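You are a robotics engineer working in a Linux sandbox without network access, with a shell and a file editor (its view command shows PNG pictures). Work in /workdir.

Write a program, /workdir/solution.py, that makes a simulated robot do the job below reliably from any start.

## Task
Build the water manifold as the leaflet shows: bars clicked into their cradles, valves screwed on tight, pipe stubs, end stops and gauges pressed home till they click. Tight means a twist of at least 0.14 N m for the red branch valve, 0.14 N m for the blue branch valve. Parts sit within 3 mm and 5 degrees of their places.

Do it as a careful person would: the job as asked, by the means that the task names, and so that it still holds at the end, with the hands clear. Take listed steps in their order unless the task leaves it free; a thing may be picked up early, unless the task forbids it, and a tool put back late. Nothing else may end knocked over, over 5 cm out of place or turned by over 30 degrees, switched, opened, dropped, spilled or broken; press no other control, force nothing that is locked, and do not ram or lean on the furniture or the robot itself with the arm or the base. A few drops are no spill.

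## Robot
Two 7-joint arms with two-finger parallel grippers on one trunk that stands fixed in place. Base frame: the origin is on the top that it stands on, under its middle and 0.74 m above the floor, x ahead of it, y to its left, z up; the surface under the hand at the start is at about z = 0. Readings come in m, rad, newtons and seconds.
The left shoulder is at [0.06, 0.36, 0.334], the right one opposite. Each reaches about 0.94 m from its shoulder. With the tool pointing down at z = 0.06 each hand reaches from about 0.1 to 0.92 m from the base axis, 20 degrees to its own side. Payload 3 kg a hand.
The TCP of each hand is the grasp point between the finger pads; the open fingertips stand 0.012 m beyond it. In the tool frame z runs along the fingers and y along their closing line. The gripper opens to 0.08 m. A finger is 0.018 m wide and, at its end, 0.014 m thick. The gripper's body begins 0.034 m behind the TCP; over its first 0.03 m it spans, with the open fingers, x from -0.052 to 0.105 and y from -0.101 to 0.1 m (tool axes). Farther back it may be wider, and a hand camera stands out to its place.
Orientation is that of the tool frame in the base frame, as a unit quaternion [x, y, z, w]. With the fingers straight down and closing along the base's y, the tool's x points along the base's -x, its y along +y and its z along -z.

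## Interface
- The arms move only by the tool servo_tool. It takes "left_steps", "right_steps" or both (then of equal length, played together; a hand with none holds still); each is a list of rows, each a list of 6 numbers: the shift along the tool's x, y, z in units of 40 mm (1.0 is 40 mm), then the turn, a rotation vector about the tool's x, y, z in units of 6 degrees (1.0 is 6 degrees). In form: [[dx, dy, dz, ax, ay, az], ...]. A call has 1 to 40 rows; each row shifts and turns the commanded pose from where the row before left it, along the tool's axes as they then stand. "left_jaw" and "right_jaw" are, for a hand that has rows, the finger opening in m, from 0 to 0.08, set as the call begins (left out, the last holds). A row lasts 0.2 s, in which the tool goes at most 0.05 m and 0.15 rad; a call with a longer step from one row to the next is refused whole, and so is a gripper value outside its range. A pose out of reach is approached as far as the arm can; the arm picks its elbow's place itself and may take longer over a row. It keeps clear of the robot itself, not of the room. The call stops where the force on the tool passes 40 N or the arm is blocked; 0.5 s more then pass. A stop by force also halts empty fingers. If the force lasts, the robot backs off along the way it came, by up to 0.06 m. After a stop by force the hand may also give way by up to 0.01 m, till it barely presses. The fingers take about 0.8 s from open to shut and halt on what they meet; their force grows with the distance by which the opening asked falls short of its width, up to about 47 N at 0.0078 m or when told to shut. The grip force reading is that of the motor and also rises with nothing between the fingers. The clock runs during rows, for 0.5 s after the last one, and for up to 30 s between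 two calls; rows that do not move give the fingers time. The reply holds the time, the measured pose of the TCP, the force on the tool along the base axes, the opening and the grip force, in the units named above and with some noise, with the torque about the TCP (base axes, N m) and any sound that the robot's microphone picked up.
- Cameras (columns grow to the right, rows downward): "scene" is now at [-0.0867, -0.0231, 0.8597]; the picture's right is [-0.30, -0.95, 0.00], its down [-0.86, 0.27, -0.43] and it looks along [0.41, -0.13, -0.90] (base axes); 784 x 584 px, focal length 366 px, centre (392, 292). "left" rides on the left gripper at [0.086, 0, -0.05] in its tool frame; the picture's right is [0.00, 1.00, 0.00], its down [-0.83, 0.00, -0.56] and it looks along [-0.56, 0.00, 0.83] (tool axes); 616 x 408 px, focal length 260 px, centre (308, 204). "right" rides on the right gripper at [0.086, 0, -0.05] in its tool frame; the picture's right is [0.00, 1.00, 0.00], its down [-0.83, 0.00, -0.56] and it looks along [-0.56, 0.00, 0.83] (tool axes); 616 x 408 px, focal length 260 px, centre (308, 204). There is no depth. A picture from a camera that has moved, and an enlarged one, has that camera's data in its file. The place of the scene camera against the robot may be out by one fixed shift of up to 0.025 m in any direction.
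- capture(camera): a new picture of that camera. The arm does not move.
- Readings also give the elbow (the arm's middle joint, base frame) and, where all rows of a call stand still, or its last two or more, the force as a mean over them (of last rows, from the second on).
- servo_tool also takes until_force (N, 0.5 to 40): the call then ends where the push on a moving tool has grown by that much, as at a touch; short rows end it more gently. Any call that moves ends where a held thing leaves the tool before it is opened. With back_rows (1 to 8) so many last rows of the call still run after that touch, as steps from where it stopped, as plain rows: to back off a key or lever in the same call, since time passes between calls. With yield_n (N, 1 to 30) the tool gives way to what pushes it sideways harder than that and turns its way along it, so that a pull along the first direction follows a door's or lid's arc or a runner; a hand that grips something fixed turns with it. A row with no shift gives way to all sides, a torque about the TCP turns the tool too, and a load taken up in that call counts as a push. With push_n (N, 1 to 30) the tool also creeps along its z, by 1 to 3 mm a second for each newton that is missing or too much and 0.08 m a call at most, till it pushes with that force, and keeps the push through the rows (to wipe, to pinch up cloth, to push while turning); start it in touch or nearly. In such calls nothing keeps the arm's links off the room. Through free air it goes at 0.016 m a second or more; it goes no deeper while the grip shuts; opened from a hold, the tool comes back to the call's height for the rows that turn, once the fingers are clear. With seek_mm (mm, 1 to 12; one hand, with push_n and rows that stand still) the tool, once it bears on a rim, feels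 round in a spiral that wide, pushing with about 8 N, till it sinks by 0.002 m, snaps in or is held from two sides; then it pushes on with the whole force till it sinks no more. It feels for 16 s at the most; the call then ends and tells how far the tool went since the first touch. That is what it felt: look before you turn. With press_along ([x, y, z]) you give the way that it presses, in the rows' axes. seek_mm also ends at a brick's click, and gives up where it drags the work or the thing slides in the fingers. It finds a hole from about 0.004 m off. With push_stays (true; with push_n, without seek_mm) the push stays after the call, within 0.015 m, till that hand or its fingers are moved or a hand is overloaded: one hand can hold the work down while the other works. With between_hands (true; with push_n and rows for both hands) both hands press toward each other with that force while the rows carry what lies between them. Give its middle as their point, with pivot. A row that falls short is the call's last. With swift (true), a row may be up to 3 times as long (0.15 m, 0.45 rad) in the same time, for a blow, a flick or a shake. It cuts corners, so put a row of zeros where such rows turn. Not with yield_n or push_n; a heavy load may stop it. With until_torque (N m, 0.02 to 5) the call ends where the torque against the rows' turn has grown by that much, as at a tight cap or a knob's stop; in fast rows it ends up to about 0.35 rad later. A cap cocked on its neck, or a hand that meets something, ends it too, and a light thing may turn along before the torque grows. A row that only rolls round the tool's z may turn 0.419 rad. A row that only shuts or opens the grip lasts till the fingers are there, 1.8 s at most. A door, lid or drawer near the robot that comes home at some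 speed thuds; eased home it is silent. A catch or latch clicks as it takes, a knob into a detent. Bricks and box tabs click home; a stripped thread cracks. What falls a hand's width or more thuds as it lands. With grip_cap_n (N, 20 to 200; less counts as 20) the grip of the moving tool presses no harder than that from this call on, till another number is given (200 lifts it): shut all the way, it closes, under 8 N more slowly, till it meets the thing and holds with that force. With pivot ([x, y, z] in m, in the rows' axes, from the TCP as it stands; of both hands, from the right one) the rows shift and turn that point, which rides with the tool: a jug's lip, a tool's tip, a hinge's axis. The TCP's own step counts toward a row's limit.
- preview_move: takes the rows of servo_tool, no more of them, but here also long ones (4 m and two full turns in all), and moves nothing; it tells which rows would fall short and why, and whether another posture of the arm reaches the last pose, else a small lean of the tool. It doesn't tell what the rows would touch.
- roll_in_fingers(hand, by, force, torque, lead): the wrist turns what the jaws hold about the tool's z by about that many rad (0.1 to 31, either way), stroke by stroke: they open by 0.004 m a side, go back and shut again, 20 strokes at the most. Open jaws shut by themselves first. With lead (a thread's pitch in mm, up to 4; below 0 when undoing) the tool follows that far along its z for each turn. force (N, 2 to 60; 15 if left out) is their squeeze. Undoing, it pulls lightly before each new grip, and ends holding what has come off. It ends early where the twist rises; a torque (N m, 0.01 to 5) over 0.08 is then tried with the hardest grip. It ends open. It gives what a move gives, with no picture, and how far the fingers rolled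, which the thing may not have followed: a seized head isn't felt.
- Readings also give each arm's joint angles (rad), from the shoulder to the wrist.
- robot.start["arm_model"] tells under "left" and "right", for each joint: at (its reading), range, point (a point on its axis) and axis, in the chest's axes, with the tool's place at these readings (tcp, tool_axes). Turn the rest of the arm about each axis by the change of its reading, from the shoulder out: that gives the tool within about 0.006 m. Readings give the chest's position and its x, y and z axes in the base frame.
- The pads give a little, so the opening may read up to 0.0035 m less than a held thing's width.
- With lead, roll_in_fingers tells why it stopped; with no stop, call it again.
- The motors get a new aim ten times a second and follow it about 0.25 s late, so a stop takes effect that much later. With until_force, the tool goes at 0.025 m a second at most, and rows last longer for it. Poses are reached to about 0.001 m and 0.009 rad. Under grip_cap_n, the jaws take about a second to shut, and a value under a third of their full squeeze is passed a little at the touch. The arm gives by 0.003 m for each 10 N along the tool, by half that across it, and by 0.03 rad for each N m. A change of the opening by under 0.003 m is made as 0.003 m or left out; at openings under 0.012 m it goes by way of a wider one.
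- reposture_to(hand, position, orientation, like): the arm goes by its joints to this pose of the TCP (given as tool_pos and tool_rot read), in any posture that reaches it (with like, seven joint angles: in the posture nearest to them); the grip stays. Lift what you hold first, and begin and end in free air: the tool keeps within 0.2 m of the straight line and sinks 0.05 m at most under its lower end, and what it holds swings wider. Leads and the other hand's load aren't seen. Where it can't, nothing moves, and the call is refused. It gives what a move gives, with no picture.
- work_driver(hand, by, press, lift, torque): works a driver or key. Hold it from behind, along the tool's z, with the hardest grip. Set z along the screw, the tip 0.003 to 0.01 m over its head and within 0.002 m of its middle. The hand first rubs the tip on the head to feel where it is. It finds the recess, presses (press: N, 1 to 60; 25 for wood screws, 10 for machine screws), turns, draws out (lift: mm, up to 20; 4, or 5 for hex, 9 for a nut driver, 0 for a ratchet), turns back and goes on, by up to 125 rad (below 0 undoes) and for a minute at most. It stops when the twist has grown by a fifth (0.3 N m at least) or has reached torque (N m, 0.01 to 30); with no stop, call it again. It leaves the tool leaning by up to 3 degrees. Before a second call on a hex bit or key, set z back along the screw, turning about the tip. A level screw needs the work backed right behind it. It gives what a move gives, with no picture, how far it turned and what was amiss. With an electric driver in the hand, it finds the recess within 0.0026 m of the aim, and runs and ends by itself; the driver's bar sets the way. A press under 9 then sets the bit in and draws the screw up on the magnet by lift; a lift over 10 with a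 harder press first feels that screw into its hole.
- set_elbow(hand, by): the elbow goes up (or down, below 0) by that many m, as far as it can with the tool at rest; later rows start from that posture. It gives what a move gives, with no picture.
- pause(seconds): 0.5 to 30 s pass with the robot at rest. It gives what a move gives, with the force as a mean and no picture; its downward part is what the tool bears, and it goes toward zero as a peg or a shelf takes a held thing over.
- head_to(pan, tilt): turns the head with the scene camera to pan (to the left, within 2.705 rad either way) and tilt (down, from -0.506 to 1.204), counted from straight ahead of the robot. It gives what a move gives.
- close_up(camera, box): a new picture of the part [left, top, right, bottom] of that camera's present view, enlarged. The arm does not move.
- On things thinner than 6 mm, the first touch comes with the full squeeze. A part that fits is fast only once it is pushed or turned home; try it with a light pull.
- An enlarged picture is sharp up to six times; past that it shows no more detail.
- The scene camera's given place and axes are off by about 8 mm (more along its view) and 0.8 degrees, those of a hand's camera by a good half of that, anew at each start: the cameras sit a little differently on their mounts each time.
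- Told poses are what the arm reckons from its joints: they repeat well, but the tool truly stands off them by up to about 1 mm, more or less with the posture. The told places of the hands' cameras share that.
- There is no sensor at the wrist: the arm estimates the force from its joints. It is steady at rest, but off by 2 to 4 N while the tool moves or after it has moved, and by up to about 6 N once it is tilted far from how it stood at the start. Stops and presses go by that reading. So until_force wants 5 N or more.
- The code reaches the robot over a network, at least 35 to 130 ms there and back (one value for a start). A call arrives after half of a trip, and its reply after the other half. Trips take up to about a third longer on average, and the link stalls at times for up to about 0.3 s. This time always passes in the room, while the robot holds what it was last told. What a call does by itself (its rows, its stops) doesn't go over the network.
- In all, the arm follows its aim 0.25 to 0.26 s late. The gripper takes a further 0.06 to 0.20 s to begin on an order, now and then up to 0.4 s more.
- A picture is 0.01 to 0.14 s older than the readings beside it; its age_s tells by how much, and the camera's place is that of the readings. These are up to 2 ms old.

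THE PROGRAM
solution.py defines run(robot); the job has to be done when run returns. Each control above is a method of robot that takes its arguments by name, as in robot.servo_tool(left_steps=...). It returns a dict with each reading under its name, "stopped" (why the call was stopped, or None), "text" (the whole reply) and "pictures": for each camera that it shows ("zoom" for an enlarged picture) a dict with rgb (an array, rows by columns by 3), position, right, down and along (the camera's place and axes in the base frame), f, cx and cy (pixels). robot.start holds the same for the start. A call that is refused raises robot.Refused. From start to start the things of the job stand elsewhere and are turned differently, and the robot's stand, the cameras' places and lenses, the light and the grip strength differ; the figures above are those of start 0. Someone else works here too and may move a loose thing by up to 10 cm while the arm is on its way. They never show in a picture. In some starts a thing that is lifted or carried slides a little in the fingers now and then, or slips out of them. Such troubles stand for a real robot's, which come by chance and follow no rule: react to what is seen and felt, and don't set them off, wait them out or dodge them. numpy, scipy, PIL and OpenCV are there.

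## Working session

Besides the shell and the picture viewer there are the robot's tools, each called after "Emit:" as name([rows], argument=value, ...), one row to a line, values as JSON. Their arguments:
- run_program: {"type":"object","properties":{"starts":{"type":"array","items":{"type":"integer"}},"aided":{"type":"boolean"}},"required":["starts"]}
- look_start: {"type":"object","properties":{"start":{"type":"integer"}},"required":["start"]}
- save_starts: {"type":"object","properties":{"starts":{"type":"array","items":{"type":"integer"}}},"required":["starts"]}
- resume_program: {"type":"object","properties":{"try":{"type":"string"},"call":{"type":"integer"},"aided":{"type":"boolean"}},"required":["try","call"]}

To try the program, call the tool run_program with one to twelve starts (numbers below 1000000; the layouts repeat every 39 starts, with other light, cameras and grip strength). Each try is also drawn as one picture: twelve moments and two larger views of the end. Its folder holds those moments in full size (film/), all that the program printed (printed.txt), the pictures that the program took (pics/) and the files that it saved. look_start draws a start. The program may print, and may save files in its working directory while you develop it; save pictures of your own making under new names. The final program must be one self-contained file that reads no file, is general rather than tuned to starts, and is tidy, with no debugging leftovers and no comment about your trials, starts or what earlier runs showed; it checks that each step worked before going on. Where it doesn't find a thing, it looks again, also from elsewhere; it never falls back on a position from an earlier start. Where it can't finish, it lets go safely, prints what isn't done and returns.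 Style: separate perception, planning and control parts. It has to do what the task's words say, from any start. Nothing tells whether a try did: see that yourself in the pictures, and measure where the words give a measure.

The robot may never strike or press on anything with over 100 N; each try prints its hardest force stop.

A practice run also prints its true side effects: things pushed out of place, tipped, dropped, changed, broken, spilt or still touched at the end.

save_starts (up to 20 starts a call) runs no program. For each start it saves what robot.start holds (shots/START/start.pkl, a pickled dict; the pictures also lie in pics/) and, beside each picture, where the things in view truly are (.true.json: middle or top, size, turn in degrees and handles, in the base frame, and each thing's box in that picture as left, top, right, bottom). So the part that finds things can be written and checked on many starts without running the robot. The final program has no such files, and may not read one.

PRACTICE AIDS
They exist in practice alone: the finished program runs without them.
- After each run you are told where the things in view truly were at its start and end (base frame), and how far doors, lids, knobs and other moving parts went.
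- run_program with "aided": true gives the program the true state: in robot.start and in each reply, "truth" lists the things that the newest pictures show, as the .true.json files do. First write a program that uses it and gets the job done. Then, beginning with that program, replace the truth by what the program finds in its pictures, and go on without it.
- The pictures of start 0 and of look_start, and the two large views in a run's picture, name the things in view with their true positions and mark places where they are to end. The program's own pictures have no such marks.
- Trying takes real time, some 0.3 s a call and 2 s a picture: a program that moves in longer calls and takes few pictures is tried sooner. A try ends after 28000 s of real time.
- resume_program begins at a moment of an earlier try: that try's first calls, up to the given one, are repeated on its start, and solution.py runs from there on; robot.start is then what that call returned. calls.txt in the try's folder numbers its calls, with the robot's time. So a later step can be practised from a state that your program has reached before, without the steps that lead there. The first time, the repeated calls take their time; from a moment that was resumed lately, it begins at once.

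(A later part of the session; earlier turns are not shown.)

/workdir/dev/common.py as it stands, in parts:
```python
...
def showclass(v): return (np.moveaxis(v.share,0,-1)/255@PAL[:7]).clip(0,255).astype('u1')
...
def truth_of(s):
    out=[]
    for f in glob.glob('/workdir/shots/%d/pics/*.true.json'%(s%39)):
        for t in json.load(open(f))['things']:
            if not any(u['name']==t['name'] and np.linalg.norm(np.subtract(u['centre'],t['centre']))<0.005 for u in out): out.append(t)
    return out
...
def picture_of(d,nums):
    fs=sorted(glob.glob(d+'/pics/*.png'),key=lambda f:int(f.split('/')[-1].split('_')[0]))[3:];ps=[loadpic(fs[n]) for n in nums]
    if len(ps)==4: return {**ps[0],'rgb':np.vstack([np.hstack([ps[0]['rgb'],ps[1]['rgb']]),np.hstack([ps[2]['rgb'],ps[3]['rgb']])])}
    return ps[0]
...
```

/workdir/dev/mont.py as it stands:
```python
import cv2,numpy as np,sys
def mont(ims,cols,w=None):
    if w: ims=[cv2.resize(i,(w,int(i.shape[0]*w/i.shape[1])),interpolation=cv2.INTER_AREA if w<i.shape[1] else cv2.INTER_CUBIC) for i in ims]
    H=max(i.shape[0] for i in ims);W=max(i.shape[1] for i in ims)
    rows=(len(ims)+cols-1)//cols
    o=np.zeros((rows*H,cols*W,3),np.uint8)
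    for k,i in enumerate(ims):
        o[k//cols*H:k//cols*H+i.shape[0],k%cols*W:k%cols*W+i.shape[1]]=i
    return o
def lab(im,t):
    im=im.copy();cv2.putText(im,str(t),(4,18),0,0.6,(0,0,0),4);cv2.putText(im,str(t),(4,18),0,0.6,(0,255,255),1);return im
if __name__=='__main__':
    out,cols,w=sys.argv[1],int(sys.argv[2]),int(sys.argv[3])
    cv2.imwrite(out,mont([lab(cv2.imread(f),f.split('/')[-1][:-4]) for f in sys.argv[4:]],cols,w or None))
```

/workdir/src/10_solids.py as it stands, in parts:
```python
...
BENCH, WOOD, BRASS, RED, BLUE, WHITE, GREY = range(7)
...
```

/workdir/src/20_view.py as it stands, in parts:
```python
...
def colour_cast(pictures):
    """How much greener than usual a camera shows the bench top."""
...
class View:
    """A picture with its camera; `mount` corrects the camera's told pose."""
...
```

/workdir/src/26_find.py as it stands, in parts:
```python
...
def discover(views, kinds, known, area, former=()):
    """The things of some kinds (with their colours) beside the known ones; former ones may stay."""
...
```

```bash
cd /workdir && for s in 0 1 2 3 6 9 12 19 26; do echo "== $s"; grep -h "tighten True" runs/030_start$s/log.txt | cut -c1-200; done; ls runs | tr '\n' ' '; ls dev
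```

```text
== 0
1336.8 #658   tighten True [0.09, 0.31, 0.03, -0.12, -0.15, 0.3, 0.56] open -0.06
3864.2 #1686   tighten True [-0.22, -0.25, -0.14, -0.12, -0.09, -0.16, -0.01, -0.01, -0.08, -0.08, -0.05, 0.01, 0.08] open 0.05
== 1
 872.2 #490   tighten True [0.15, 0.03, -0.01, 0.16, 0.23, 0.12, 0.55] open 0.03
== 2
1661.1 #783   tighten True [-0.21, -0.08, 0.48] open -0.12
== 3
 626.1 #393   tighten True [-0.07, 0.11, 0.13, 0.0, -0.34, 0.55] open 0.03
 910.0 #533   tighten True [0.08, 0.31, -0.05, -0.06, -0.24, 0.57] open -0.07
== 6
1419.7 #711   tighten True [-0.05, -0.03, -0.05, 0.83] open 0.03
1804.5 #907   tighten True [0.12, 0.44] open 0.14
1991.9 #990   tighten True [-0.01, -0.2, -0.15, 0.75] open 0.09
2453.1 #1217   tighten True [-0.03, -0.06, -0.05, 0.06, 0.09, 0.08, 0.07, 0.09, 0.15, 0.06, 0.05, 0.04, 0.04, 0.12, 0.26] open 0.24
== 9
 571.9 #346   tighten True [0.14, 0.07, 0.0, 0.08, 0.17, 0.44] open 0.2
1514.8 #769   tighten True [0.03, 0.3, 0.26, 0.02, -0.1, 0.62] open 0.05
== 12
1139.8 #587   tighten True [-0.06, -0.07, -0.1, -0.05, -0.01, 0.04, 0.2, 0.15, 0.5] open -0.16
1658.2 #883   tighten True [-0.2, -0.05, -0.08, 0.16] open 0.09
2844.8 #1422   tighten True [-0.34, -0.06, -0.17, -0.2, -0.1, -0.2, -0.09, -0.04] open -0.07
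== 19
2305.3 #1022   tighten True [-0.22, -0.07, 0.11] open 0.01
2768.3 #1157   tighten True [0.01, 0.01, 0.09, 0.7] open 0.11
3054.5 #1294   tighten True [0.13, 0.16, -0.17, -0.13, 0.56] open -0.08
== 26
1158.8 #698   tighten True [0.23, 0.59] open 0.11
002_start1 004_start0 005_start0 006_start0 007_start0 007_start21 008_start0 008_start1 008_start10 008_start11 008_start2 008_start3 008_start4 008_start5 008_start6 008_start7 008_start8 008_start9 009_start0 010_start0 011_start0 012_start0 013_start0 014_start0 015_start0 016_start0 017_start0 018_start0 019_start0 020_start0 021_start0 022_start0 023_start0 024_start0 024_start1 024_start2 024_start3 024_start4 024_start5 025_start10 025_start11 025_start12 025_start13 025_start6 025_start7 025_start8 025_start9 026_start12 026_start14 027_start12 028_start12 029_start12 030_start0 030_start1 030_start12 030_start13 030_start16 030_start19 030_start2 030_start26 030_start3 030_start31 030_start6 030_start9 NOTES.md
colstat.py
common.py
e1.py
e2.py
e3.py
e4.py
e5.py
e6.py
e7.py
ed.py
lib0.py
lim.py
m1.py
m2.py
m3.py
m4.py
measure.py
mk.sh
mkt.sh
mont.py
ortho.py
t_balls.py
t_cal.py
t_cls.py
t_dbg.py
t_dbg2.py
t_find.py
t_kin.py
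t_plan.py
t_rack.py
tab.py
trace.py
x0.py
x1.py
```

```bash
cd /workdir && cat src/26_find.py src/24_fit.py
```

```text
# ======================================================================================
# Perception: finding things
# ======================================================================================

class Sheet:
    """A view laid flat on a level just above the bench, for matching stencils of the parts."""
    CELL, LEVEL, PAD = 2 * MM, 0.02, 130

    def __init__(self, view, area, known, see_through=False):
        self.eye, self.origin = view.eye, np.asarray(area[0]) - self.PAD * self.CELL
        x, y = np.meshgrid(*(np.arange(a, b, self.CELL) for a, b in zip(*area)))
        points = np.stack([x, y, np.full_like(x, self.LEVEL)], -1)
        share = view.sample(view.project(points)) * (view.shows(points) & view.steep(points))[..., None]
        self.share = np.pad(share, ((self.PAD, self.PAD), (self.PAD, self.PAD), (0, 0)))
        for thing in known:
            self.blank(thing, see_through and thing.kind != "leaflet")

    def cells(self, points):
        """Where points appear on the sheet."""
        ray = points - self.eye
        on_level = self.eye + ray * (self.LEVEL - self.eye[2]) / np.minimum(ray[..., 2:], -0.01)
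        return (on_level[..., :2] - self.origin) / self.CELL

    def blank(self, thing, own_colours=False):
        """Wipes a thing off the sheet, or only the colours that it may show itself."""
        shown = {WOOD: [], BRASS: [BRASS, WHITE], RED: [RED, BRASS], BLUE: [BLUE, WHITE]} if own_colours else {}
        for solid in thing.shape.solids:
            ring = cv2.convexHull(self.cells(carry(thing.pose, solid.corners)).round().astype(np.int32))
            mask = np.zeros(self.share.shape[:2], np.uint8)
            cv2.fillConvexPoly(mask, ring, 1)
            cv2.polylines(mask, [ring], True, 1, 2)
            self.share[mask > 0] *= ~np.isin(range(7), shown.get(solid.colour, range(7)))

    def stencil(self, shape, pose, colours):
        """Weights for each colour, with a rim that should not show it, and the corner cell."""
        corners = [carry(pose, s.corners) for s in shape.solids]
        cells = [self.cells(c) for c in corners]
        low = np.concatenate(cells).min(0).astype(int) - 4
        size = np.concatenate(cells).max(0).astype(int) + 5 - low
        label = np.zeros(size[::-1] * 2, np.uint8)
        for k in np.argsort([-np.linalg.norm(c.mean(0) - self.eye) for c in corners]):
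            ring = cv2.convexHull((cells[k] - low + 0.25).astype(np.float32) * 2)
            cv2.fillConvexPoly(label, (ring * 16).astype(np.int32), int(shape.colours[k]), shift=4)
        rim = cv2.dilate(label, np.ones((11, 11))).astype(bool) & ~cv2.dilate(label, np.ones((3, 3))).astype(bool)
        weights = np.stack([TELLING[c] * (label == c) - 0.6 / len(colours) * rim for c in colours], -1)
        return cv2.resize(weights.astype(np.float32), size.tolist(), interpolation=cv2.INTER_AREA), low

    def matches(self, kind, colour, rests, low, high):
        """For each way of resting, the best place with the middle between two cells: (gain, thing, rest)."""
        shape = shape_of(kind, colour)
        colours = [c for c in set(shape.colours) if TELLING[c] > 0]
        middle = (low + high) // 2
        place = self.origin + middle * self.CELL
        x0, y0 = np.maximum(low - self.PAD, 0)
        evidence = (self.share[y0:high[1] + self.PAD, x0:high[0] + self.PAD] @ LIKENESS[colours].T).clip(-1, 1)
        found = []
        for rest in rests:
            best = (0.0, None, rest)
            for yaw in np.arange(0, rest.turns - 1e-6, rest.step):
                pose = shift(*place) @ spin(EZ, yaw) @ rest.pose
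                weights, corner = self.stencil(shape, pose, colours)
                x, y = corner + low - middle - (x0, y0)
                width, height = weights.shape[1::-1] + high - low
                window = evidence[max(y, 0):y + height, max(x, 0):x + width]
                if window.shape[:2] == (height, width):
                    _, score, _, at = cv2.minMaxLoc(cv2.matchTemplate(window, weights, cv2.TM_CCORR))
                    gain = score - 0.35 * np.abs(weights).sum()
                    if gain > best[0]:
                        best = (gain, Thing(kind, colour, shift(*(at + low - middle) * self.CELL) @ pose), rest)
            if best[1]:
                found.append(best)
        return found

    def blobs(self, colours):
        """Patches of these colours: first cell, last cell, and the area of each colour (m2)."""
        mask = (self.share[..., colours].sum(-1) > 0.5).astype(np.uint8)
        mask = cv2.morphologyEx(mask, cv2.MORPH_CLOSE, np.ones((3, 3)))
        count, labels, stats, _ = cv2.connectedComponentsWithStats(cv2.morphologyEx(mask, cv2.MORPH_OPEN, np.ones((3, 3))))
        for k in range(1, count):
            x, y, w, h, cells = stats[k]
            if cells >= 40:
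                inside = cv2.dilate((labels[y - 3:y + h + 3, x - 3:x + w + 3] == k).astype(np.uint8), np.ones((7, 7)))
                areas = self.share[y - 3:y + h + 3, x - 3:x + w + 3][inside > 0].sum(0) * self.CELL ** 2
                yield np.array([x, y]), np.array([x + w, y + h]), areas

    def guesses(self, kinds):
        """Explains the sheet's coloured patches by things of these kinds: lists of rivals, the best first."""
        colours = list({c for kind in kinds for c in shape_of(*kind).colours if TELLING[c] > 0})
        found, tried = [], set()
        for _ in range(5):
            for low, high, areas in [b for b in self.blobs(colours) if (*b[0], *b[1]) not in tried]:
                matches = sorted((m for kind, colour in kinds if could_be(kind, colour, areas)
                                  for m in self.matches(kind, colour, rest_poses(kind), low, high)), key=lambda m: -m[0])
                if not matches:
                    tried.add((*low, *high))
                    continue
                rivals = []
                for gain, thing, rest in matches[:4]:
                    if (high - low).max() * self.CELL > 2 * thing.shape.radius + 0.04:
                        cell = ((thing.middle[:2] - self.origin) / self.CELL).astype(int)
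                        closer = self.matches(thing.kind, thing.colour, [rest], cell - 8, cell + 8)
                        thing = closer[0][1] if closer else thing
                    rivals += [thing] * int(gain > 0.55 * matches[0][0])
                found.append(rivals)
                self.blank(rivals[0])
        return found


def could_be(kind, colour, areas):
    """Whether a patch holds enough of the colours that a kind of thing must show (mm2)."""
    needs = {"board": {WOOD: 15000}, "rack": {WOOD: 2000}, "bar": {BRASS: 2000, colour: 300},
             "valve": {BRASS: 250, colour: 50}, "end stop": {BRASS: 200}, "gauge": {}}.get(kind, {colour: 400})
    if kind == "gauge" and areas[WHITE] < 300 * MM ** 2:
        needs = {BRASS: 200}
    return all(areas[c] > a * MM ** 2 for c, a in needs.items())


def overlap(a, b):
    """Whether two things would take up the same room; a stub may stand in a rack."""
    if np.linalg.norm(a.middle - b.middle) > a.shape.radius + b.shape.radius:
        return False
    if "rack" in (a.kind, b.kind) and (a.racked or b.racked):
        return False
    points = np.r_[a.shape.points, a.shape.cores]
    return b.shape.distance(carry(inverse(b.pose) @ a.pose, points)).min() < -4.5 * MM


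def merit(thing, views, others, least):
    """How much of the pictures a thing explains; 0 unless one of them bears it out this well."""
    ratings = [agreement(thing, [view], others) for view in views]
    if max(score * (shown > 0.3) for score, _, shown in ratings) < least:
        return 0.0
    if min(score * (shown > 0.7) for score, _, shown in ratings) < -0.5:
        return 0.0
    odd = thing.axis[2] < -0.5 or (thing.kind in ROUND and thing.axis[2] < 0.9)
    return (0.8 if odd else 1.0) * sum((score - 0.2) * size for score, size, _ in ratings)


def choose(rated, known):
    """The best of some rated things that have room beside each other and the known ones."""
    found = []
    for gain, thing in sorted(rated, key=lambda r: -r[0]):
        if gain > 0 and not any(overlap(thing, o) for o in known + found):
            found.append(thing)
    return found


def discover(views, kinds, known, area, former=()):
    """The things of some kinds (with their colours) beside the known ones; former ones may stay."""
    rated = []
    for thing in former:
        fit_on_bench(thing, views, known + list(former))
        rated.append((1.08 * merit(thing, views, known + list(former), 0.25), thing))
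    for view in views:
        guesses = Sheet(view, area, known).guesses(kinds)
        for thing in itertools.chain(*guesses):
            others = known + [rivals[0] for rivals in guesses if not overlap(rivals[0], thing)]
            support = fit_on_bench(thing, [view], others)
            if support > (0.5 if thing.kind == "gauge" else 0.25) and within(thing.middle, area, 0.01):
                rated.append((merit(thing, views, others, 0.55), thing))
    return choose(rated, known)


def find_stray(kind, colour, views, known, area):
    """A part that has fallen onto other things, and may lie at any height and slope; None if there is none."""
    def fitness(thing):
        score, size, _ = agreement(thing, views, known)
        return (score - 0.2) * size
    starts, rated = [], []
    for view in views:
        for guess in itertools.chain(*Sheet(view, area, known, see_through=True).guesses([(kind, colour)])):
            ray = (view.eye - guess.middle) / (view.eye - guess.middle)[2]
            raised_guesses = [Thing(kind, colour, shift(*height * ray) @ guess.pose) for height in np.arange(0, 0.1, 0.012)]
            starts.append(max(((fitness(t), t) for t in raised_guesses), key=lambda r: r[0]))
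    for _, start in sorted(starts, key=lambda r: -r[0])[:6]:
        across = unit(np.cross(start.pose[:3, 0] if kind == "bar" else start.axis, EZ) + 1e-6 * EX)
        for slope in np.array([0, 1, -1]) * (10 if kind == "bar" else 35) * DEG:
            thing = Thing(kind, colour, spin(across, slope, start.middle) @ start.pose)
            support = fit_freely(thing, views, known)
            if support > 0.3 and thing.points[:, 2].min() > -4 * MM:
                rated.append((support * merit(thing, views, known, 0.5), thing))
    return next(iter(choose(rated, known)), None)


def at_rest(kind, pose, floor):
    """The pose in which a thing comes to rest on a level floor, let go just above it."""
    def tilt(rest):
        up = rest.pose[2, :3]
        return np.arccos(np.clip(up @ pose[2, :3], -1, 1)) if kind not in ROUND else abs(np.arccos(up[2]) - np.arccos(pose[2, 2].clip(-1, 1)))
    shape, rest = shape_of(kind, RED), min(rest_poses(kind), key=tilt)
    middle = carry(pose, shape.middle)
    along = np.argmin(np.abs(rest.pose[2, :3])) if abs(rest.pose[2, 2]) > 0.9 else 2
    yaw = heading(pose[:3, along]) - heading(rest.pose[:3, along])
    return shift(*middle[:2], floor) @ spin(EZ, yaw) @ rest.pose


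def stubs_in(rack, views, known, former):
    """The stubs that stand in a rack's holes, besides the known ones."""
    rated = []
    for x, kind, colour in itertools.product(RACK_HOLES, LENGTHS, ROWS):
        stub = Thing(kind, colour, rack.pose @ shift(x, 0, RACK_FLOOR))
        same = next((f for f in former if (f.kind, f.colour) == (kind, colour) and overlap(f, stub)), None)
        others = known + [f for f in former if not overlap(f, stub)]
        if same:
            same.pose = stub.pose
        rated.append((1.1 * merit(same, views, others, 0.25), same) if same else (merit(stub, views, others, 0.5), stub))
    return choose(rated, known)


def find_leaflet(views, board):
    """The leaflet behind the board: the pose in which its card's rim parts pale from coloured."""
    corners = shape_of("leaflet", WHITE).solids[0].corners[[0, 2, 3, 1]]
    share = np.linspace(0.02, 0.98, 16)[:, None, None]
    rim = corners + share * (np.roll(corners, -1, 0) - corners)
    inward = unit(np.roll(corners, -2, 0) - np.roll(corners, -1, 0))
    best = np.array([board.pose[0, 3] + 0.24, board.pose[1, 3], 0.0])
    for step, counts in ((0.016, (9, 13, 8)), (0.006, (3, 3, 3)), (0.003, (3, 3, 3))):
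        tries = best + step * np.array(list(itertools.product(*(range(-n, n + 1) for n in counts)))) * (1, 1, 3)
        poses = frame(rot(EZ, tries[:, 2]), tries * (1, 1, 0))
        inner, outer = (carry(poses, (rim + side * step * inward).reshape(-1, 3)) for side in (1, -1))
        score = np.zeros(len(tries))
        for view in views:
            pale = [view.sample(view.project(p)) @ np.array([0, 0, 0, 0, 0, 1, 0.7]) for p in (inner, outer)]
            score += ((pale[0] - pale[1]) * (view.shows(inner) & view.shows(outer))).sum(1)
        best = tries[score.argmax()]
    return Thing("leaflet", WHITE, poses[score.argmax()]) if score.max() > 8 else None


# ======================================================================================
# Perception: fitting shapes to the colour edges of pictures
# ======================================================================================

FROM_AFAR = np.array([12, 8, 5, 3, 1.5, 0.8]) * MM  # how far off borders are sought, round by round


def outline(view, thing, others, count=260):
    """Visible colour borders of a thing: points, their normals in the picture, inner colours."""
    starts, ends, solids = [], [], []
    for k, solid in enumerate(thing.shape.solids):
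        corners = carry(thing.pose, solid.corners)
        if solid.colour != ANY and view.local(corners)[:, 2].min() > 0.01:
            ring = corners[cv2.convexHull(view.project(corners).astype(np.float32), returnPoints=False)[:, 0]]
            starts.append(ring), ends.append(np.roll(ring, -1, 0)), solids.append(np.full(len(ring), k))
    if not starts:
        return np.zeros((0, 3)), np.zeros((0, 2)), np.zeros(0, int)
    starts, ends, solids = np.concatenate(starts), np.concatenate(ends), np.concatenate(solids)
    step = view.project(ends) - view.project(starts)
    length = np.linalg.norm(step, axis=1) + 1e-9
    total = np.cumsum(length)
    along = np.arange(1, total[-1], max(total[-1] / (2 * count), 2.0))
    edge = np.searchsorted(total, along)
    points = ends[edge] - (ends - starts)[edge] * ((total[edge] - along) / length[edge])[:, None]
    normals = unit(step[edge, ::-1] * [1, -1])
    pixels = view.project(points)
    keep = view.shows(points, 4)
    points, normals, pixels, solids = points[keep], normals[keep], pixels[keep], solids[edge][keep]
    things = [thing] + [o for o in others if o is not thing]
    n = len(points)
    depth, owner, solid, colour = view.trace(
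        np.concatenate([pixels - 0.7 * normals, pixels + 0.7 * normals, pixels + 3 * normals]), things)
    inner, outer, beyond = colour[:n], colour[n:2 * n], colour[2 * n:]
    covered = (owner[n:2 * n] > 0) & (depth[n:2 * n] < depth[:n] - 2 * MM)
    keep = (owner[:n] == 0) & (solid[:n] == solids) & (inner != outer) & (inner != beyond) & ~covered
    return points[keep], normals[keep], inner[keep]


def edge_offsets(view, points, normals, inner, reach):
    """How far along its normal each border really lies (pixels), and how clear it is (0..1)."""
    span = max(reach * view.f / np.median(view.local(points)[:, 2]), 3.0)
    steps = np.linspace(-1.25 * span, 1.25 * span, 2 * int(min(1.25 * span, 30) + 1) + 1)
    profile = view.sample(view.project(points)[:, None] + steps[:, None] * normals[:, None])
    profile = np.take_along_axis(profile, inner[:, None, None], 2)[..., 0]
    fall = profile[:, :-1] - profile[:, 1:]
    places = (steps[:-1] + steps[1:]) / 2
    wide = cv2.boxFilter(fall, -1, (5, 1), normalize=False, borderType=cv2.BORDER_CONSTANT)
    best = (wide * (1 - 0.5 * (places / span) ** 2)).argmax(1)
    window = np.maximum(fall, 0) * (np.abs(np.arange(len(places)) - best[:, None]) <= 3) + 1e-9
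    return (window * places).sum(1) / window.sum(1), wide[np.arange(len(best)), best].clip(0, 1)


def edge_terms(view, thing, others, reach):
    """Least-squares terms of a thing's borders: misfit (m), weight, and its slope in a base twist."""
    points, normals, inner = outline(view, thing, others)
    if len(points) < 6:
        return np.zeros(0), np.zeros(0), np.zeros((0, 6))
    offsets, clear = edge_offsets(view, points, normals, inner, reach)
    p = view.local(points)
    misfit = offsets * p[:, 2] / view.f
    across = np.c_[normals, -(normals * p[:, :2]).sum(1) / p[:, 2]] @ view.pose[:3, :3].T
    scale = max(0.35 * reach, 0.8 * np.median(p[:, 2]) / view.f)
    weight = soft((clear - 0.4) / 0.4) / (1 + (misfit / scale) ** 2) ** 2
    return misfit, weight, np.c_[across, np.cross(points, across)]


def twist_basis(anchor):
    """Matrix that turns a twist in the anchor's frame into a twist in the base frame."""
    R, p = anchor[:3, :3], anchor[:3, 3]
    return np.block([[R, np.cross(p, R.T).T], [np.zeros((3, 3)), R]])


def fit(thing, views, others, anchor, spread, reaches=(6 * MM, 3 * MM, 1.5 * MM, 0.8 * MM)):
    """Moves a thing till its borders lie on those of the pictures; gives the share that does.

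    `spread` tells how far it is expected to shift along and turn about the anchor's axes.
    """
    start, spread = thing.pose, np.r_[spread, 0.4 * MM]  # the last unknown lets all borders swell alike
    state, support = np.zeros(7), 0.0
    for reach in reaches:
        for _ in range(2):
            terms = [edge_terms(view, thing, others, reach) for view in views]
            misfit, weight, slope = (np.concatenate(t) for t in zip(*terms))
            if len(misfit) < 6:
                return 0.0
            basis = twist_basis(anchor @ frame(p=state[:3]))
            J = np.c_[slope @ basis, np.ones(len(misfit))] * spread
            w = weight / (0.25 * reach) ** 2 * min(1.0, 40 / len(misfit))
            scaled = np.divide(state, spread, out=np.zeros(7), where=spread > 0)
            state += spread * np.linalg.solve(J.T @ (J * w[:, None]) + np.eye(7), J.T @ (w * (misfit - state[6])) - scaled)
            thing.pose = anchor @ twist(state[:6]) @ inverse(anchor) @ start
            support = float((weight > 0.03).mean())
    return support


def fit_on_bench(thing, views, others, reaches=(6 * MM, 3 * MM, 1.5 * MM)):
    """Fits a thing that can only slide and turn on a level surface."""
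    round_ = thing.kind in ROUND and abs(thing.axis[2]) > 0.99
    spread = (0.01, 0.01, 0, 0, 0, 0 if round_ else 0.2)
    return fit(thing, views, others, frame(p=thing.middle), spread, reaches)


def fit_freely(thing, views, others):
    """Fits a thing that may lie anyhow to views from several sides."""
    return fit(thing, views, others, frame(p=thing.middle), (0.01, 0.01, 0.01, 0.3, 0.3, 0.3), FROM_AFAR)


def fit_in_hand(thing, tool, width, views, others):
    """Fits a held thing, which may have slid or turned between the pads; gives the share of borders found."""
    closing = tool[:3, 1]
    along = unit(np.cross(np.cross(closing, thing.axis if abs(thing.axis @ closing) < 0.7 else tool[:3, 2]), closing))
    anchor = frame(np.c_[np.cross(closing, along), closing, along], tool[:3, 3])
    swivels = thing.kind == "valve" or (thing.kind == "bar" and width < BAR_TOP - 4 * MM)
    roll, start = 0.15 if swivels else 0.01 * (thing.kind == "bar"), thing.pose
    best = fit(thing, views, others, anchor, (2 * MM, 1 * MM, 0.2 * MM, 0.002, 0.004, roll))
    for turn in np.array([0, 15, -15] if swivels else [0]) * DEG:
        slipped = Thing(thing.kind, thing.colour, spin(along, turn, tool[:3, 3]) @ start)
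        support = fit(slipped, views, others, anchor, (4 * MM, 1 * MM, 5 * MM, 0.01, 0.15, roll), FROM_AFAR)
        if support > best + 0.05:
            thing.pose, best = slipped.pose, support
    return best


def calibrate(views, board, others):
    """The correction of a hand camera's mount that makes its views agree on the board."""
    spread = np.array([6 * MM] * 3 + [0.01] * 3 + [0.02, 0.02, 0.5 * MM, 0.001, 0.001, 0.05])
    start, state = board.pose, np.zeros(12)
    for reach in np.repeat((12 * MM, 6 * MM, 3 * MM, 1.5 * MM, 1 * MM), 2):
        H, g = np.eye(12), -state / spread
        for view in views:
            view.pose = view.told @ twist(state[:6])
            misfit, weight, slope = edge_terms(view, board, others, reach)
            J = np.c_[-slope @ twist_basis(view.pose), slope @ twist_basis(board.pose)] * spread
            w = weight / (0.25 * reach) ** 2 * 40 / max(len(misfit), 40)
            H, g = H + J.T @ (J * w[:, None]), g + J.T @ (w * misfit)
        state = state + spread * np.linalg.solve(H, g)
        board.pose = start @ twist(state[6:])
    return twist(state[:6])


# How well a seen colour (column) bears out an expected one (row).
LIKENESS = np.array([[1, -1, -1, -1, -1, -1, 0],
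                     [-1, 1, 0, 0, 0, 0, 0],
                     [-1, 0, 1, -0.7, -1, -0.3, -0.2],
                     [-1, 0, -0.7, 1, -1, -0.5, -0.3],
                     [-1, -1, -1, -1, 1, -0.5, -0.3],
                     [-1, -1, -1, -1, -1, 1, 0.2],
                     [0, 0, 0, 0, 0, 0, 0],
                     [0, 0, 0, 0, 0, 0, 0]], np.float32)
TELLING = np.array([0, 1, 1, 2.5, 2.5, 1, 0, 0], np.float32)  # the weight of each colour


def agreement(thing, views, others):
    """How well the pictures bear a thing out (-1..1), and how much of it they show (m2, share)."""
    things = [thing] + [o for o in others if o is not thing]
    score = area = shown = 0.0
    for view in views:
        corners = carry(thing.pose, thing.shape.corners)
        if view.local(corners)[:, 2].min() < 0.01:
            continue
        pixels = view.project(corners)
        low, high = pixels.min(0), pixels.max(0)
        step = np.sqrt(np.prod(high - low) / 900)
        grid = np.stack(np.meshgrid(*(np.arange(a, b, step) for a, b in zip(low, high))), -1).reshape(-1, 2)
        depth, _, _, colour = view.trace(grid, [thing])
        on = TELLING[colour] > 0
        grid, depth, colour = grid[on], depth[on], colour[on]
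        seen = view.shows(view.eye + view.rays(grid) * depth[:, None]) & (view.trace(grid, things)[1] == 0)
        if seen.any():
            weight = (TELLING[colour] * (step * depth / view.f) ** 2)[seen]
            likeness = (view.sample(grid[None, seen])[0] * LIKENESS[colour[seen]]).sum(1).clip(-1, 1)
            score, area, shown = score + weight @ likeness, area + weight.sum(), max(shown, seen.mean())
    return score / max(area, 1e-9), area, shown
```

```bash
cd /workdir && cat dev/common.py src/20_view.py; ls runs/030_start16/pics | head -8
```

```text
import sys,glob,json,pickle,time,os
sys.path.insert(0,'/workdir/dev')
from mont import mont,lab
for _f in sorted(glob.glob('/workdir/src/*.py')): exec(compile(open(_f).read(),_f,'exec'))
def loadpic(f):
    f=f.rsplit('.',1)[0] if f.endswith(('.png','.json')) else f
    d=json.load(open(f+'.json'))
    d={k:(np.array(v) if isinstance(v,list) else v) for k,v in d.items()}
    d['rgb']=np.ascontiguousarray(cv2.imread(f+'.png')[...,::-1]);return d
PAL=np.array([[60,90,60],[110,150,190],[0,220,255],[0,0,255],[255,60,0],[255,255,255],[110,110,110],[255,0,255]],float)
def showclass(v): return (np.moveaxis(v.share,0,-1)/255@PAL[:7]).clip(0,255).astype('u1')
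def overlay(v,things,im=None,others=None,col=(0,255,0),k=1):
    im=np.ascontiguousarray(v.rgb[...,::-1]) if im is None else im
    if k!=1 and im.shape[1]==v.size[0]: im=cv2.resize(im,None,fx=k,fy=k,interpolation=cv2.INTER_CUBIC)
    for t in things:
        P,n,i=outline(v,t,others or things,count=900)
        for u in (v.project(P)+.5)*k-.5: im[int(round(u[1])),int(round(u[0]))]=col
    return im
def wire(v,things,im=None,col=(255,0,255),k=1):
    im=np.ascontiguousarray(v.rgb[...,::-1]) if im is None else im
    if k!=1 and im.shape[1]==v.size[0]: im=cv2.resize(im,None,fx=k,fy=k,interpolation=cv2.INTER_CUBIC)
    for t in things:
        for s in t.shape.solids:
            c=carry(t.pose,s.corners)
            if v.local(c)[:,2].min()<0.005: continue
            u=cv2.convexHull(((v.project(c)+.5)*k-.5).astype('f4'))
            cv2.polylines(im,[(u*16).astype('i4')],True,col,1,cv2.LINE_AA,4)
    return im
def load_survey(d):
    D=pickle.load(open(d+'/survey.pkl','rb'))
    shots={h:[[Shot(dict(p,rgb=cv2.imdecode(p['rgb'],1)),o,b) for p,o,b in l] for l in D['shots'][h]] for h in HANDS}
    cams={}
    for h in HANDS:
        c=Camera.__new__(Camera);c.on_tool=D['on_tool'][h];c.mount=np.eye(4);c.cast=0.;cams[h]=c
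    return D,shots,cams
def truth_of(s):
    out=[]
    for f in glob.glob('/workdir/shots/%d/pics/*.true.json'%(s%39)):
        for t in json.load(open(f))['things']:
            if not any(u['name']==t['name'] and np.linalg.norm(np.subtract(u['centre'],t['centre']))<0.005 for u in out): out.append(t)
    return out
def kind_of(name):
    w=name.split();return {'bar':'bar','valve':'valve','stub':w[0]+' stub','stop':'end stop','gauge':'gauge','holder':'rack'}.get(w[-1])
def draw(things,k=500):
    im=np.zeros((int(.95*k),int(1.9*k),3),'u1');f=lambda p:np.c_[(0.95-p[:,1])*k,(0.82-p[:,0])*k]
    for t in things:
        for s in t.shape.solids:
            cv2.polylines(im,[(cv2.convexHull(f(carry(t.pose,s.corners)).astype('f4'))*16).astype('i4')],True,PAL[s.colour].tolist(),1,cv2.LINE_AA,4)
    return im
def load_scene(f,s):
    start=pickle.load(open('/workdir/shots/%d/start.pkl'%(s%39),'rb'));arms={h:Arm(start,h) for h in HANDS}
    sc=Scene([a.foot for a in arms.values()]);sc.unseen=[]
    for t in [Thing(*t) for t in pickle.load(open(f,'rb'))]:
        if t.kind=='board': sc.set_board(t)
        elif t.kind=='leaflet': sc.fixed.append(t)
        elif t.kind not in('mast','arm foot'): sc.loose.append(t)
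    return arms,sc
np.set_printoptions(precision=3,suppress=True,linewidth=200)
def picture_of(d,nums):
    fs=sorted(glob.glob(d+'/pics/*.png'),key=lambda f:int(f.split('/')[-1].split('_')[0]))[3:];ps=[loadpic(fs[n]) for n in nums]
    if len(ps)==4: return {**ps[0],'rgb':np.vstack([np.hstack([ps[0]['rgb'],ps[1]['rgb']]),np.hstack([ps[2]['rgb'],ps[3]['rgb']])])}
    return ps[0]
def view_of(d,spec):
    nums,mount,cast,fingers,balls=spec;v=View(picture_of(d,nums),mount,cast);v.mask_robot(fingers,balls);return v
def crop(v,im,p,r=.06,n=300):
    u=v.project(p);h=max(int(r*v.f/v.local(p)[2]),10)
    M=np.array([[n/2/h,0,n/2-u[0]*n/2/h],[0,n/2/h,n/2-u[1]*n/2/h]]);return cv2.warpAffine(im,M,(n,n),flags=cv2.INTER_CUBIC)
def dumps(d):
    out=[];f=open(d+'/dump.pkl','rb')
    while 1:
        try: out.append(pickle.load(f))
        except Exception: return out


# ======================================================================================
# Perception: pictures
# ======================================================================================

def soft(x):
    return np.clip(0.5 + x, 0, 1)


def chroma(rgb):
    """Log ratios of red and blue to green, and the smoothed picture."""
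    smooth = cv2.GaussianBlur(rgb.astype(np.float32), (0, 0), 0.8)
    log = np.log(smooth + 6)
    return log[..., 0] - log[..., 1], log[..., 2] - log[..., 1], smooth


def colour_cast(pictures):
    """How much greener than usual a camera shows the bench top."""
    found = []
    for picture in pictures:
        r, b, _ = chroma(picture["rgb"])
        green = -r - 0.6 * b
        found.append(green[(green > 0.085) & (r < 0.0) & (np.abs(b + 0.08) < 0.15)])
    found = np.concatenate(found)
    return float(np.median(found)) - 0.155 if len(found) > 2000 else 0.0


def classify(rgb, cast):
    """The share of each colour class in each pixel; glare may be brass as well as wood."""
    r, b, smooth = chroma(rgb)
    r, b, level = r + 0.6 * cast, b + 0.66 * cast, smooth.mean(-1) + 6
    glare = soft((smooth[..., :2].min(-1) - 228) / 20)
    share = np.zeros((7,) + r.shape, np.float32)
    rest = np.ones_like(r)
    for colour, evidence in ((RED, (r + 0.3 * b - 0.32) / 0.16), (BLUE, (b - 0.5 * r - 0.36) / 0.2),
                             (BRASS, (0.5 * r - b - 0.45 * np.maximum(r, 0) - 0.43) / 0.1),
                             (BENCH, (-r - 0.6 * b - 0.07 - 0.4 * glare) / 0.06), (WOOD, (r - b - 0.2) / 0.1)):
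        share[colour] = rest * soft(evidence)
        rest = rest - share[colour]
    share[BRASS] += glare * share[WOOD]
    small = [cv2.resize(m, None, fx=0.125, fy=0.125, interpolation=cv2.INTER_AREA)
             for m in (share[BENCH] * level, share[BENCH])]
    lit, weight = (cv2.GaussianBlur(m, (0, 0), len(m) / 8) + 0.02 * m.mean() for m in small)
    bench = cv2.resize((lit + 0.01) / (weight + 1e-4), r.shape[::-1])
    share[WHITE] = rest * np.maximum(soft((level / bench - 1.2) / 0.4), glare)
    share[GREY] = rest - share[WHITE]
    return share


class View:
    """A picture with its camera; `mount` corrects the camera's told pose."""

    def __init__(self, picture, mount=np.eye(4), cast=0.0):
        axes = np.array([picture["right"], picture["down"], picture["along"]]).T
        self.told = frame(Rotation.from_matrix(axes).as_matrix(), picture["position"])
        self.pose = self.told @ mount
        self.f, self.centre = picture["f"], np.array([picture["cx"], picture["cy"]]) - 0.5
        self.rgb = picture["rgb"]
        self.share = (255 * classify(self.rgb, cast)).clip(0, 255).round().astype(np.uint8)
        self.size = np.array(self.rgb.shape[1::-1])
        self.screen = np.full(self.rgb.shape[:2], np.inf, np.float32)

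    @property
    def eye(self):
        return self.pose[:3, 3]

    def local(self, points):
        return (np.asarray(points) - self.eye) @ self.pose[:3, :3]

    def project(self, points):
        p = self.local(points)
        return p[..., :2] / np.maximum(p[..., 2:], 0.005) * self.f + self.centre

    def rays(self, pixels):
        xy = (np.asarray(pixels) - self.centre) / self.f
        return unit(np.concatenate([xy, np.ones_like(xy[..., :1])], -1) @ self.pose[:3, :3].T)

    def contains(self, pixels, border=0):
        return ((pixels >= border) & (pixels <= self.size - 1 - border)).all(-1)

    def mask_robot(self, fingers, balls):
        """Notes where the hand's own fingers and other parts of the robot hide the room."""
        self.screen[:] = np.inf
        depths = self.local(balls[:, :3])[:, 2]
        for k in np.argsort(-depths):
            if depths[k] > balls[k, 3] + 0.02:
                cv2.circle(self.screen, self.project(balls[k, :3]).astype(int).tolist(),
                           int(balls[k, 3] * self.f / depths[k]), float(np.linalg.norm(balls[k, :3] - self.eye)), -1)
        for corners in fingers:
            ring = cv2.convexHull(self.project(corners).astype(np.int32))
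            cv2.fillConvexPoly(self.screen, ring, 0.0)
            cv2.polylines(self.screen, [ring], True, 0.0, int(0.03 * self.f))

    def shows(self, points, border=0):
        """Whether points lie in the picture with nothing of the robot before them."""
        pixels = self.project(points)
        u, v = np.moveaxis(np.clip(pixels.round(), 0, self.size - 1).astype(int), -1, 0)
        return self.contains(pixels, border) & (self.screen[v, u] > np.linalg.norm(points - self.eye, axis=-1))

    def steep(self, points):
        """Whether the camera looks down on points steeply enough to tell where they lie."""
        return unit(self.eye - points)[..., 2] > 0.4

    def sample(self, pixels):
        """Colour shares at an array (n x m x 2) of pixel places."""
        where = np.ascontiguousarray(pixels, np.float32)
        return np.stack([cv2.remap(layer, where, None, cv2.INTER_LINEAR, borderMode=cv2.BORDER_REPLICATE)
                         for layer in self.share], -1) / np.float32(255)

    def trace(self, pixels, things):
        """What each pixel meets first: distance, index of the thing (-1: none), solid, colour."""
        rays = self.rays(pixels)
        depth = np.full(len(rays), np.inf)
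        owner, solid = np.full((2, len(rays)), -1)
        colour = np.full(len(rays), BENCH)
        for k, thing in enumerate(things):
            to_middle = thing.middle - self.eye
            near = np.flatnonzero(to_middle @ to_middle - (rays @ to_middle) ** 2 < thing.shape.radius ** 2)
            if len(near):
                t = thing.shape.hit(carry(inverse(thing.pose), self.eye), rays[near] @ thing.pose[:3, :3])
                first = t.min(1) < depth[near]
                near, t = near[first], t[first]
                depth[near], owner[near], solid[near] = t.min(1), k, t.argmin(1)
                colour[near] = thing.shape.colours[solid[near]]
        return depth, owner, solid, colour
000_left.json
000_left.png
000_right.json
000_right.png
000_scene.json
000_scene.png
006_zoom.json
006_zoom.png
```

```bash
cd /workdir && cat dev/mont.py | head -20; cat > dev/q1.py <<'E'
from common import *
ims=[]
for s in (16,31):
    d='runs/030_start%d'%s
    for n in (0,4):
        p=picture_of(d,list(range(n,n+4)));v=View(p,cast=colour_cast([p]))
        print(s,n,v.eye,colour_cast([p]))
        ims+=[np.ascontiguousarray(v.rgb[...,::-1]),showclass(v)]
        if n==0: print([(t.middle) for t in discover([v],[("board", WOOD)],[],((0.05, -0.6), (0.6, 0.6)))])
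    print([t for t in truth_of(s) if 'board' in t['name']])
ims=[cv2.resize(i,None,fx=.36,fy=.36,interpolation=cv2.INTER_AREA) for i in ims]
cv2.imwrite('v/a.png',np.vstack([np.hstack(ims[:4]),np.hstack(ims[4:])]))
E
python3 dev/q1.py
```

```text
import cv2,numpy as np,sys
def mont(ims,cols,w=None):
    if w: ims=[cv2.resize(i,(w,int(i.shape[0]*w/i.shape[1])),interpolation=cv2.INTER_AREA if w<i.shape[1] else cv2.INTER_CUBIC) for i in ims]
    H=max(i.shape[0] for i in ims);W=max(i.shape[1] for i in ims)
    rows=(len(ims)+cols-1)//cols
    o=np.zeros((rows*H,cols*W,3),np.uint8)
    for k,i in enumerate(ims):
        o[k//cols*H:k//cols*H+i.shape[0],k%cols*W:k%cols*W+i.shape[1]]=i
    return o
def lab(im,t):
    im=im.copy();cv2.putText(im,str(t),(4,18),0,0.6,(0,0,0),4);cv2.putText(im,str(t),(4,18),0,0.6,(0,255,255),1);return im
if __name__=='__main__':
    out,cols,w=sys.argv[1],int(sys.argv[2]),int(sys.argv[3])
    cv2.imwrite(out,mont([lab(cv2.imread(f),f.split('/')[-1][:-4]) for f in sys.argv[4:]],cols,w or None))
16 0 [0.331 0.    0.501] -0.05207794040441513
[array([0.453, 0.568, 0.018]), array([ 0.271, -0.2  ,  0.018])]
16 4 [0.2   0.688 0.45 ] -0.04918515563011169
[]
31 0 [ 0.331 -0.     0.5  ] 0.017196686267852784
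[array([0.487, 0.557, 0.018]), array([ 0.267, -0.204,  0.018])]
31 4 [0.2   0.678 0.45 ] 0.020127372145652772
[]
```

View /workdir/v/a.png

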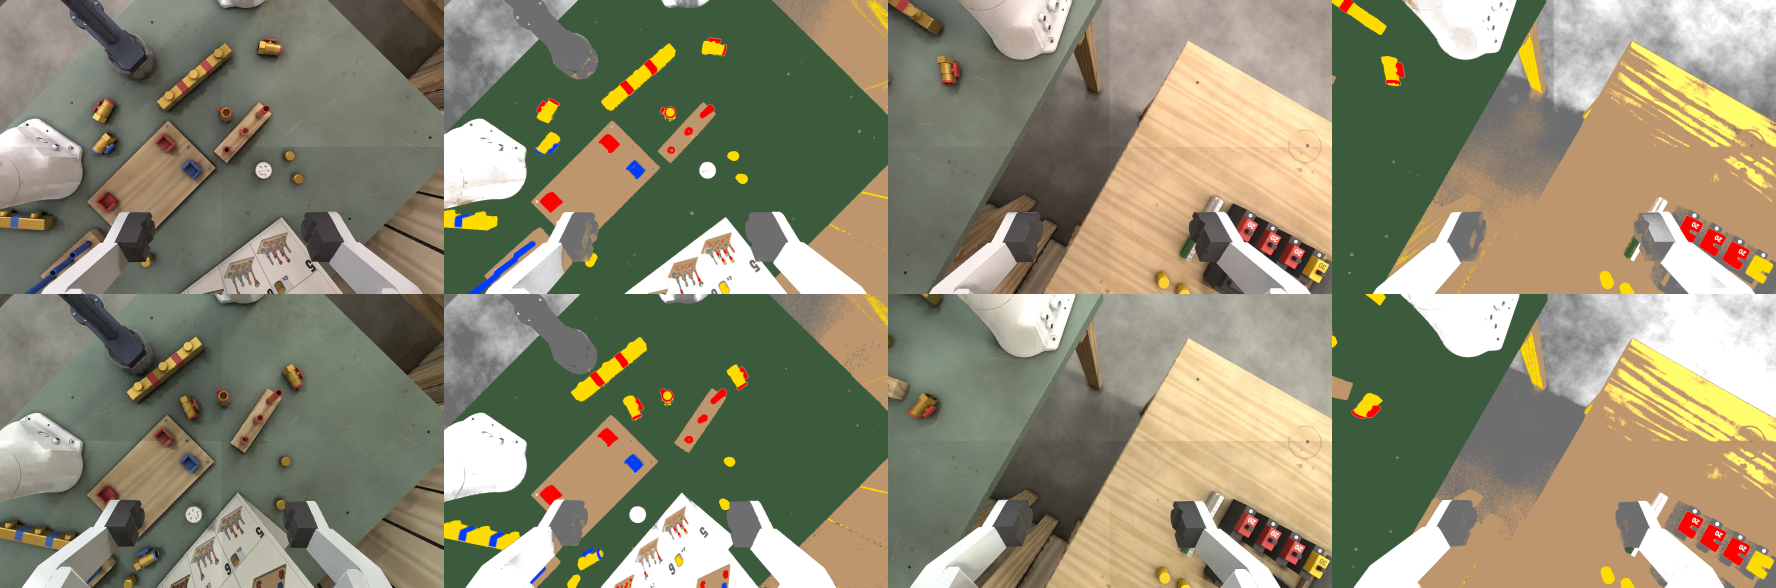

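```bash
cd /workdir && sed -n 2,30p runs/030_start1/log.txt | cut -c1-230; echo; sed -n 317,335p runs/030_start2/log.txt | cut -c1-230; echo;  sed -n 150,170p runs/030_start3/log.txt | cut -c1-230; sed -n 24,33p runs/030_start19/log.txt | cut -c1-230; sed -n 168,174p runs/030_start19/log.txt | cut -c1-230
```

```text
  94.4 #96 PLAN blue bar 8s right carry blue bar [109.1, -481.0, 14.0] w 28.0 lean [15.0, 15.0] to [130.0, -803.3, 16.1] cost 11.3
 130.8 #100 REFUSED reposture_to it found no way there; nothing moved
 130.8 #100 REFUSED reposture_to it found no way there; nothing moved
 132.0 #101 REFUSED reposture_to it found no way there; nothing moved
 132.9 #102 SETBACK right the right arm can't get there
 134.2 #103 LOOK_OVER [162.9, -481.6, 116.9]
 143.0 #112 PLAN blue bar 10s right carry blue bar [109.8, -482.2, 14.0] w 28.0 lean [15.0, 15.0] to [225.3, -813.7, 16.1] cost 11.0
 163.6 #116 REFUSED reposture_to it found no way there; nothing moved
 163.6 #116 REFUSED reposture_to it found no way there; nothing moved
 164.9 #117 REFUSED reposture_to it found no way there; nothing moved
 165.8 #118 SETBACK right the right arm can't get there
 167.0 #119 LOOK_OVER [163.4, -482.5, 116.6]
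 176.7 #128   update new [('blue short stub', [338.9, -444.6, 40.0], np.float64(1.0))] gone [('blue short stub', [338.9, -444.2, 40.0]), ('blue short stub', [331.8, -503.7, 40.0])]
 184.9 #140   update new [('blue short stub', [331.7, -505.2, 40.0], np.float64(1.0))] gone []
 184.9 #140 PLAN blue bar 9s right carry blue bar [109.8, -482.8, 14.0] w 28.0 lean [15.0, 15.0] to [225.3, -813.7, 16.1] cost 13.9
 209.6 #145 REFUSED reposture_to it found no way there; nothing moved
 209.6 #145 REFUSED reposture_to it found no way there; nothing moved
 210.8 #146 REFUSED reposture_to it found no way there; nothing moved
 211.7 #147 SETBACK right the right arm can't get there
 212.9 #148 LOOK_OVER [162.8, -483.8, 117.9]
 222.8 #157   update new [('blue long stub', [324.5, -564.5, 55.0], np.float64(1.0)), ('blue short stub', [338.8, -445.3, 40.0], np.float64(1.0))] gone [('blue long stub', [324.6, -564.8, 55.0]), ('blue short stub', [338.9, -445.7
 230.8 #169   update new [('blue short stub', [331.6, -505.2, 40.0], np.float64(1.0)), ('blue short stub', [338.8, -445.6, 40.0], np.float64(1.0)), ('blue long stub', [324.5, -564.8, 55.0], np.float64(1.0))] gone [('blue long stub
 230.8 #169 PLAN blue bar 6s right carry blue bar [109.7, -482.7, 14.0] w 28.0 lean [15.0, 15.0] to [130.0, -803.3, 16.1] cost 14.0
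 248.7 #173 REFUSED reposture_to it found no way there; nothing moved
 248.7 #173 REFUSED reposture_to it found no way there; nothing moved
 248.7 #173 REFUSED reposture_to it found no way there; nothing moved
 250.0 #174 REFUSED reposture_to it found no way there; nothing moved
 251.0 #175 SETBACK right the right arm can't get there
 252.2 #176 LOOK_OVER [162.9, -484.3, 116.5]

3826.7 #1638   valve 0.82 [1.3, -0.8, 1.4] [0.0, 0.0, 72.9]
3826.7 #1638 PLAN red valve 7s right carry red valve [184.9, 369.8, 14.0] w 58.1 lean [45.0, 45.0] to [303.3, -670.6, 17.0] cost 10.4
3851.8 #1648   approach ([0.0, 0.8, 0.0], [-0.0, 0.0, 0.0])
3861.5 #1655 SETBACK right the fingers missed the red valve
3862.9 #1656 LOOK_OVER [188.8, 371.2, 50.1]
3875.7 #1667   update new [] gone [('red long stub', [378.6, 177.5, 55.0])]
3882.9 #1679   update new [('red long stub', [378.8, 178.1, 55.0], np.float64(1.0))] gone [('red long stub', [375.4, 236.0, 55.0])]
3882.9 #1679   STRAYS 0s [] missing {('short stub', 4): 1}
3882.9 #1679 PLAN red valve 6s left carry red valve [183.5, 371.6, 14.0] w 58.1 lean [15.0, 15.0] to [516.4, 469.4, 16.1] cost 10.3
3897.8 #1684 REFUSED reposture_to it found no way there; nothing moved
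3899.2 #1685 REFUSED reposture_to it found no way there; nothing moved
3900.2 #1686 REFUSED reposture_to it found no way there; nothing moved
3901.5 #1687 SETBACK left the left arm can't get there
3902.9 #1688 LOOK_OVER [204.3, 376.4, 81.0]
3911.0 #1697   update new [] gone [('red long stub', [378.3, 178.3, 55.0])]
3918.5 #1709   update new [('red long stub', [373.6, 237.9, 55.0], np.float64(1.0))] gone [('red long stub', [373.3, 238.1, 55.0]), ('red short stub', [378.3, 178.3, 40.0])]
3918.5 #1709   STRAYS 0s [] missing {('short stub', 4): 1}
3918.5 #1709 PLAN red valve 5s left carry red valve [183.6, 371.5, 14.0] w 58.1 lean [45.0, 45.0] to [523.9, 471.5, 17.0] cost 12.1
3933.1 #1715   approach ([-0.1, -0.7, -0.1], [-0.2, 0.0, 0.2])

1797.5 #900     roll_ the twist at the wrist rose to the torque asked for heard None pos [363.3, -169.9, 106.9] F [0.5, 0.4, -0.6] w 0.0359 rolled 0.0 2 M [0.0, 0.13, -0.06]
1810.5 #902     roll_ the twist at the wrist rose to the torque asked for heard None pos [363.5, -170.0, 106.9] F [0.1, 1.1, -0.6] w 0.0359 rolled 0.0 2 M [-0.28, 0.15, -0.09]
1826.2 #907   valve 0.78 [0.5, 0.5, 1.3] [-0.0, -0.0, 179.5]
1826.2 #907 PLAN red valve 6s left carry red valve [72.7, -112.1, 14.0] w 24.5 lean [44.0, 46.0] to [182.6, 14.3, 60.6] cost 7.7
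1843.5 #913 REFUSED reposture_to it found no way there; nothing moved
1844.7 #914 REFUSED reposture_to it found no way there; nothing moved
1845.7 #915 REFUSED reposture_to it found no way there; nothing moved
1848.0 #916 SETBACK left the left arm can't get there
1849.4 #917 LOOK_OVER [106.9, -134.5, 90.7]
1856.5 #926 PLAN red valve 7s right carry red valve [72.9, -112.1, 14.0] w 24.5 lean [44.0, 46.0] to [178.2, 99.9, 60.6] cost 9.4
1880.1 #933 REFUSED reposture_to it found no way there; nothing moved
1881.5 #934 REFUSED reposture_to it found no way there; nothing moved
1882.5 #935 REFUSED reposture_to it found no way there; nothing moved
1883.6 #936 SETBACK right the right arm can't get there
1885.4 #937 LOOK_OVER [102.6, -131.5, 80.8]
1902.9 #950 PLAN red valve 6s left carry red valve [72.9, -112.1, 14.0] w 24.5 lean [44.0, 46.0] to [182.6, 14.3, 60.6] cost 10.5
1914.2 #953 REFUSED reposture_to it found no way there; nothing moved
1915.3 #954 REFUSED reposture_to it found no way there; nothing moved
1916.3 #955 REFUSED reposture_to it found no way there; nothing moved
1917.7 #956 SETBACK left the left arm can't get there
1919.3 #957 LOOK_OVER [97.4, -135.7, 86.8]
 264.5 #202   press True F [-3.0, 0.0, 19.0] zero [-1.0, -0.0, -4.0]
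 267.4 #204   release at home+ [-0.9, -1.5, 0.6] [0.0, -0.5, 0.2]
 270.1 #206 PLAN red bar 2s left mount red bar [235.6, 365.9, 20.0] w 28.0 lean [0.0, 0.1] to [267.5, -4.2, 38.2] cost 13.2
 280.0 #210 REFUSED reposture_to it found no way there; nothing moved
 281.4 #211 REFUSED reposture_to it found no way there; nothing moved
 282.5 #212 REFUSED reposture_to it found no way there; nothing moved
 285.2 #215   update new [('red long stub', [411.0, 302.8, 55.0], np.float64(1.0)), ('red long stub', [404.1, 362.4, 55.0], np.float64(1.0)), ('end stop', [360.7, 271.3, 12.5], np.float64(1.0))] gone []
 285.2 #215   approach ([-2.1, -0.4, 0.0], [0.0, 0.0, -0.0])
 292.6 #222 SETBACK left the fingers missed the red bar
 293.5 #223 LOOK_OVER [241.5, 423.2, 86.5]
1867.8 #876     roll_ None heard None pos [360.4, 129.7, 103.6] F [0.3, -1.3, 2.9] w 0.0389 rolled 2.496 3 M [0.21, -0.14, -0.07]
1910.5 #897   tighten False [0.01, 0.01, 0.02, 0.02, 0.03, 0.03, 0.04, 0.05, 0.04, 0.04, 0.04, 0.04, 0.04, 0.04, 0.05, 0.04, 0.04] open 0.01
1912.7 #901   valve 0.69 [1.3, 1.0, 4.3] [0.0, 0.0, -100.1]
1916.2 #903     repos stopped (right hand): the arm was blocked (hand on something outside) heard None pos [359.7, 89.4, 77.3] F [-0.7, -0.6, 2.4] w 0.04
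1917.6 #903 SETBACK right the right arm was stopped: stopped (right hand): the arm was blocked (hand on something outside); the commanded pose is now the measured one
1919.0 #904 LOOK_OVER [359.7, 89.4, 77.3]
1932.4 #915   update new [('blue long stub', [397.4, -189.1, 55.0], np.float64(1.0)), ('blue long stub', [402.9, -248.8, 55.0], np.float64(1.0)), ('red long stub', [399.1, 422.2, 55.0], np.float64(1.0)), ('red short stub', [413.3,
```

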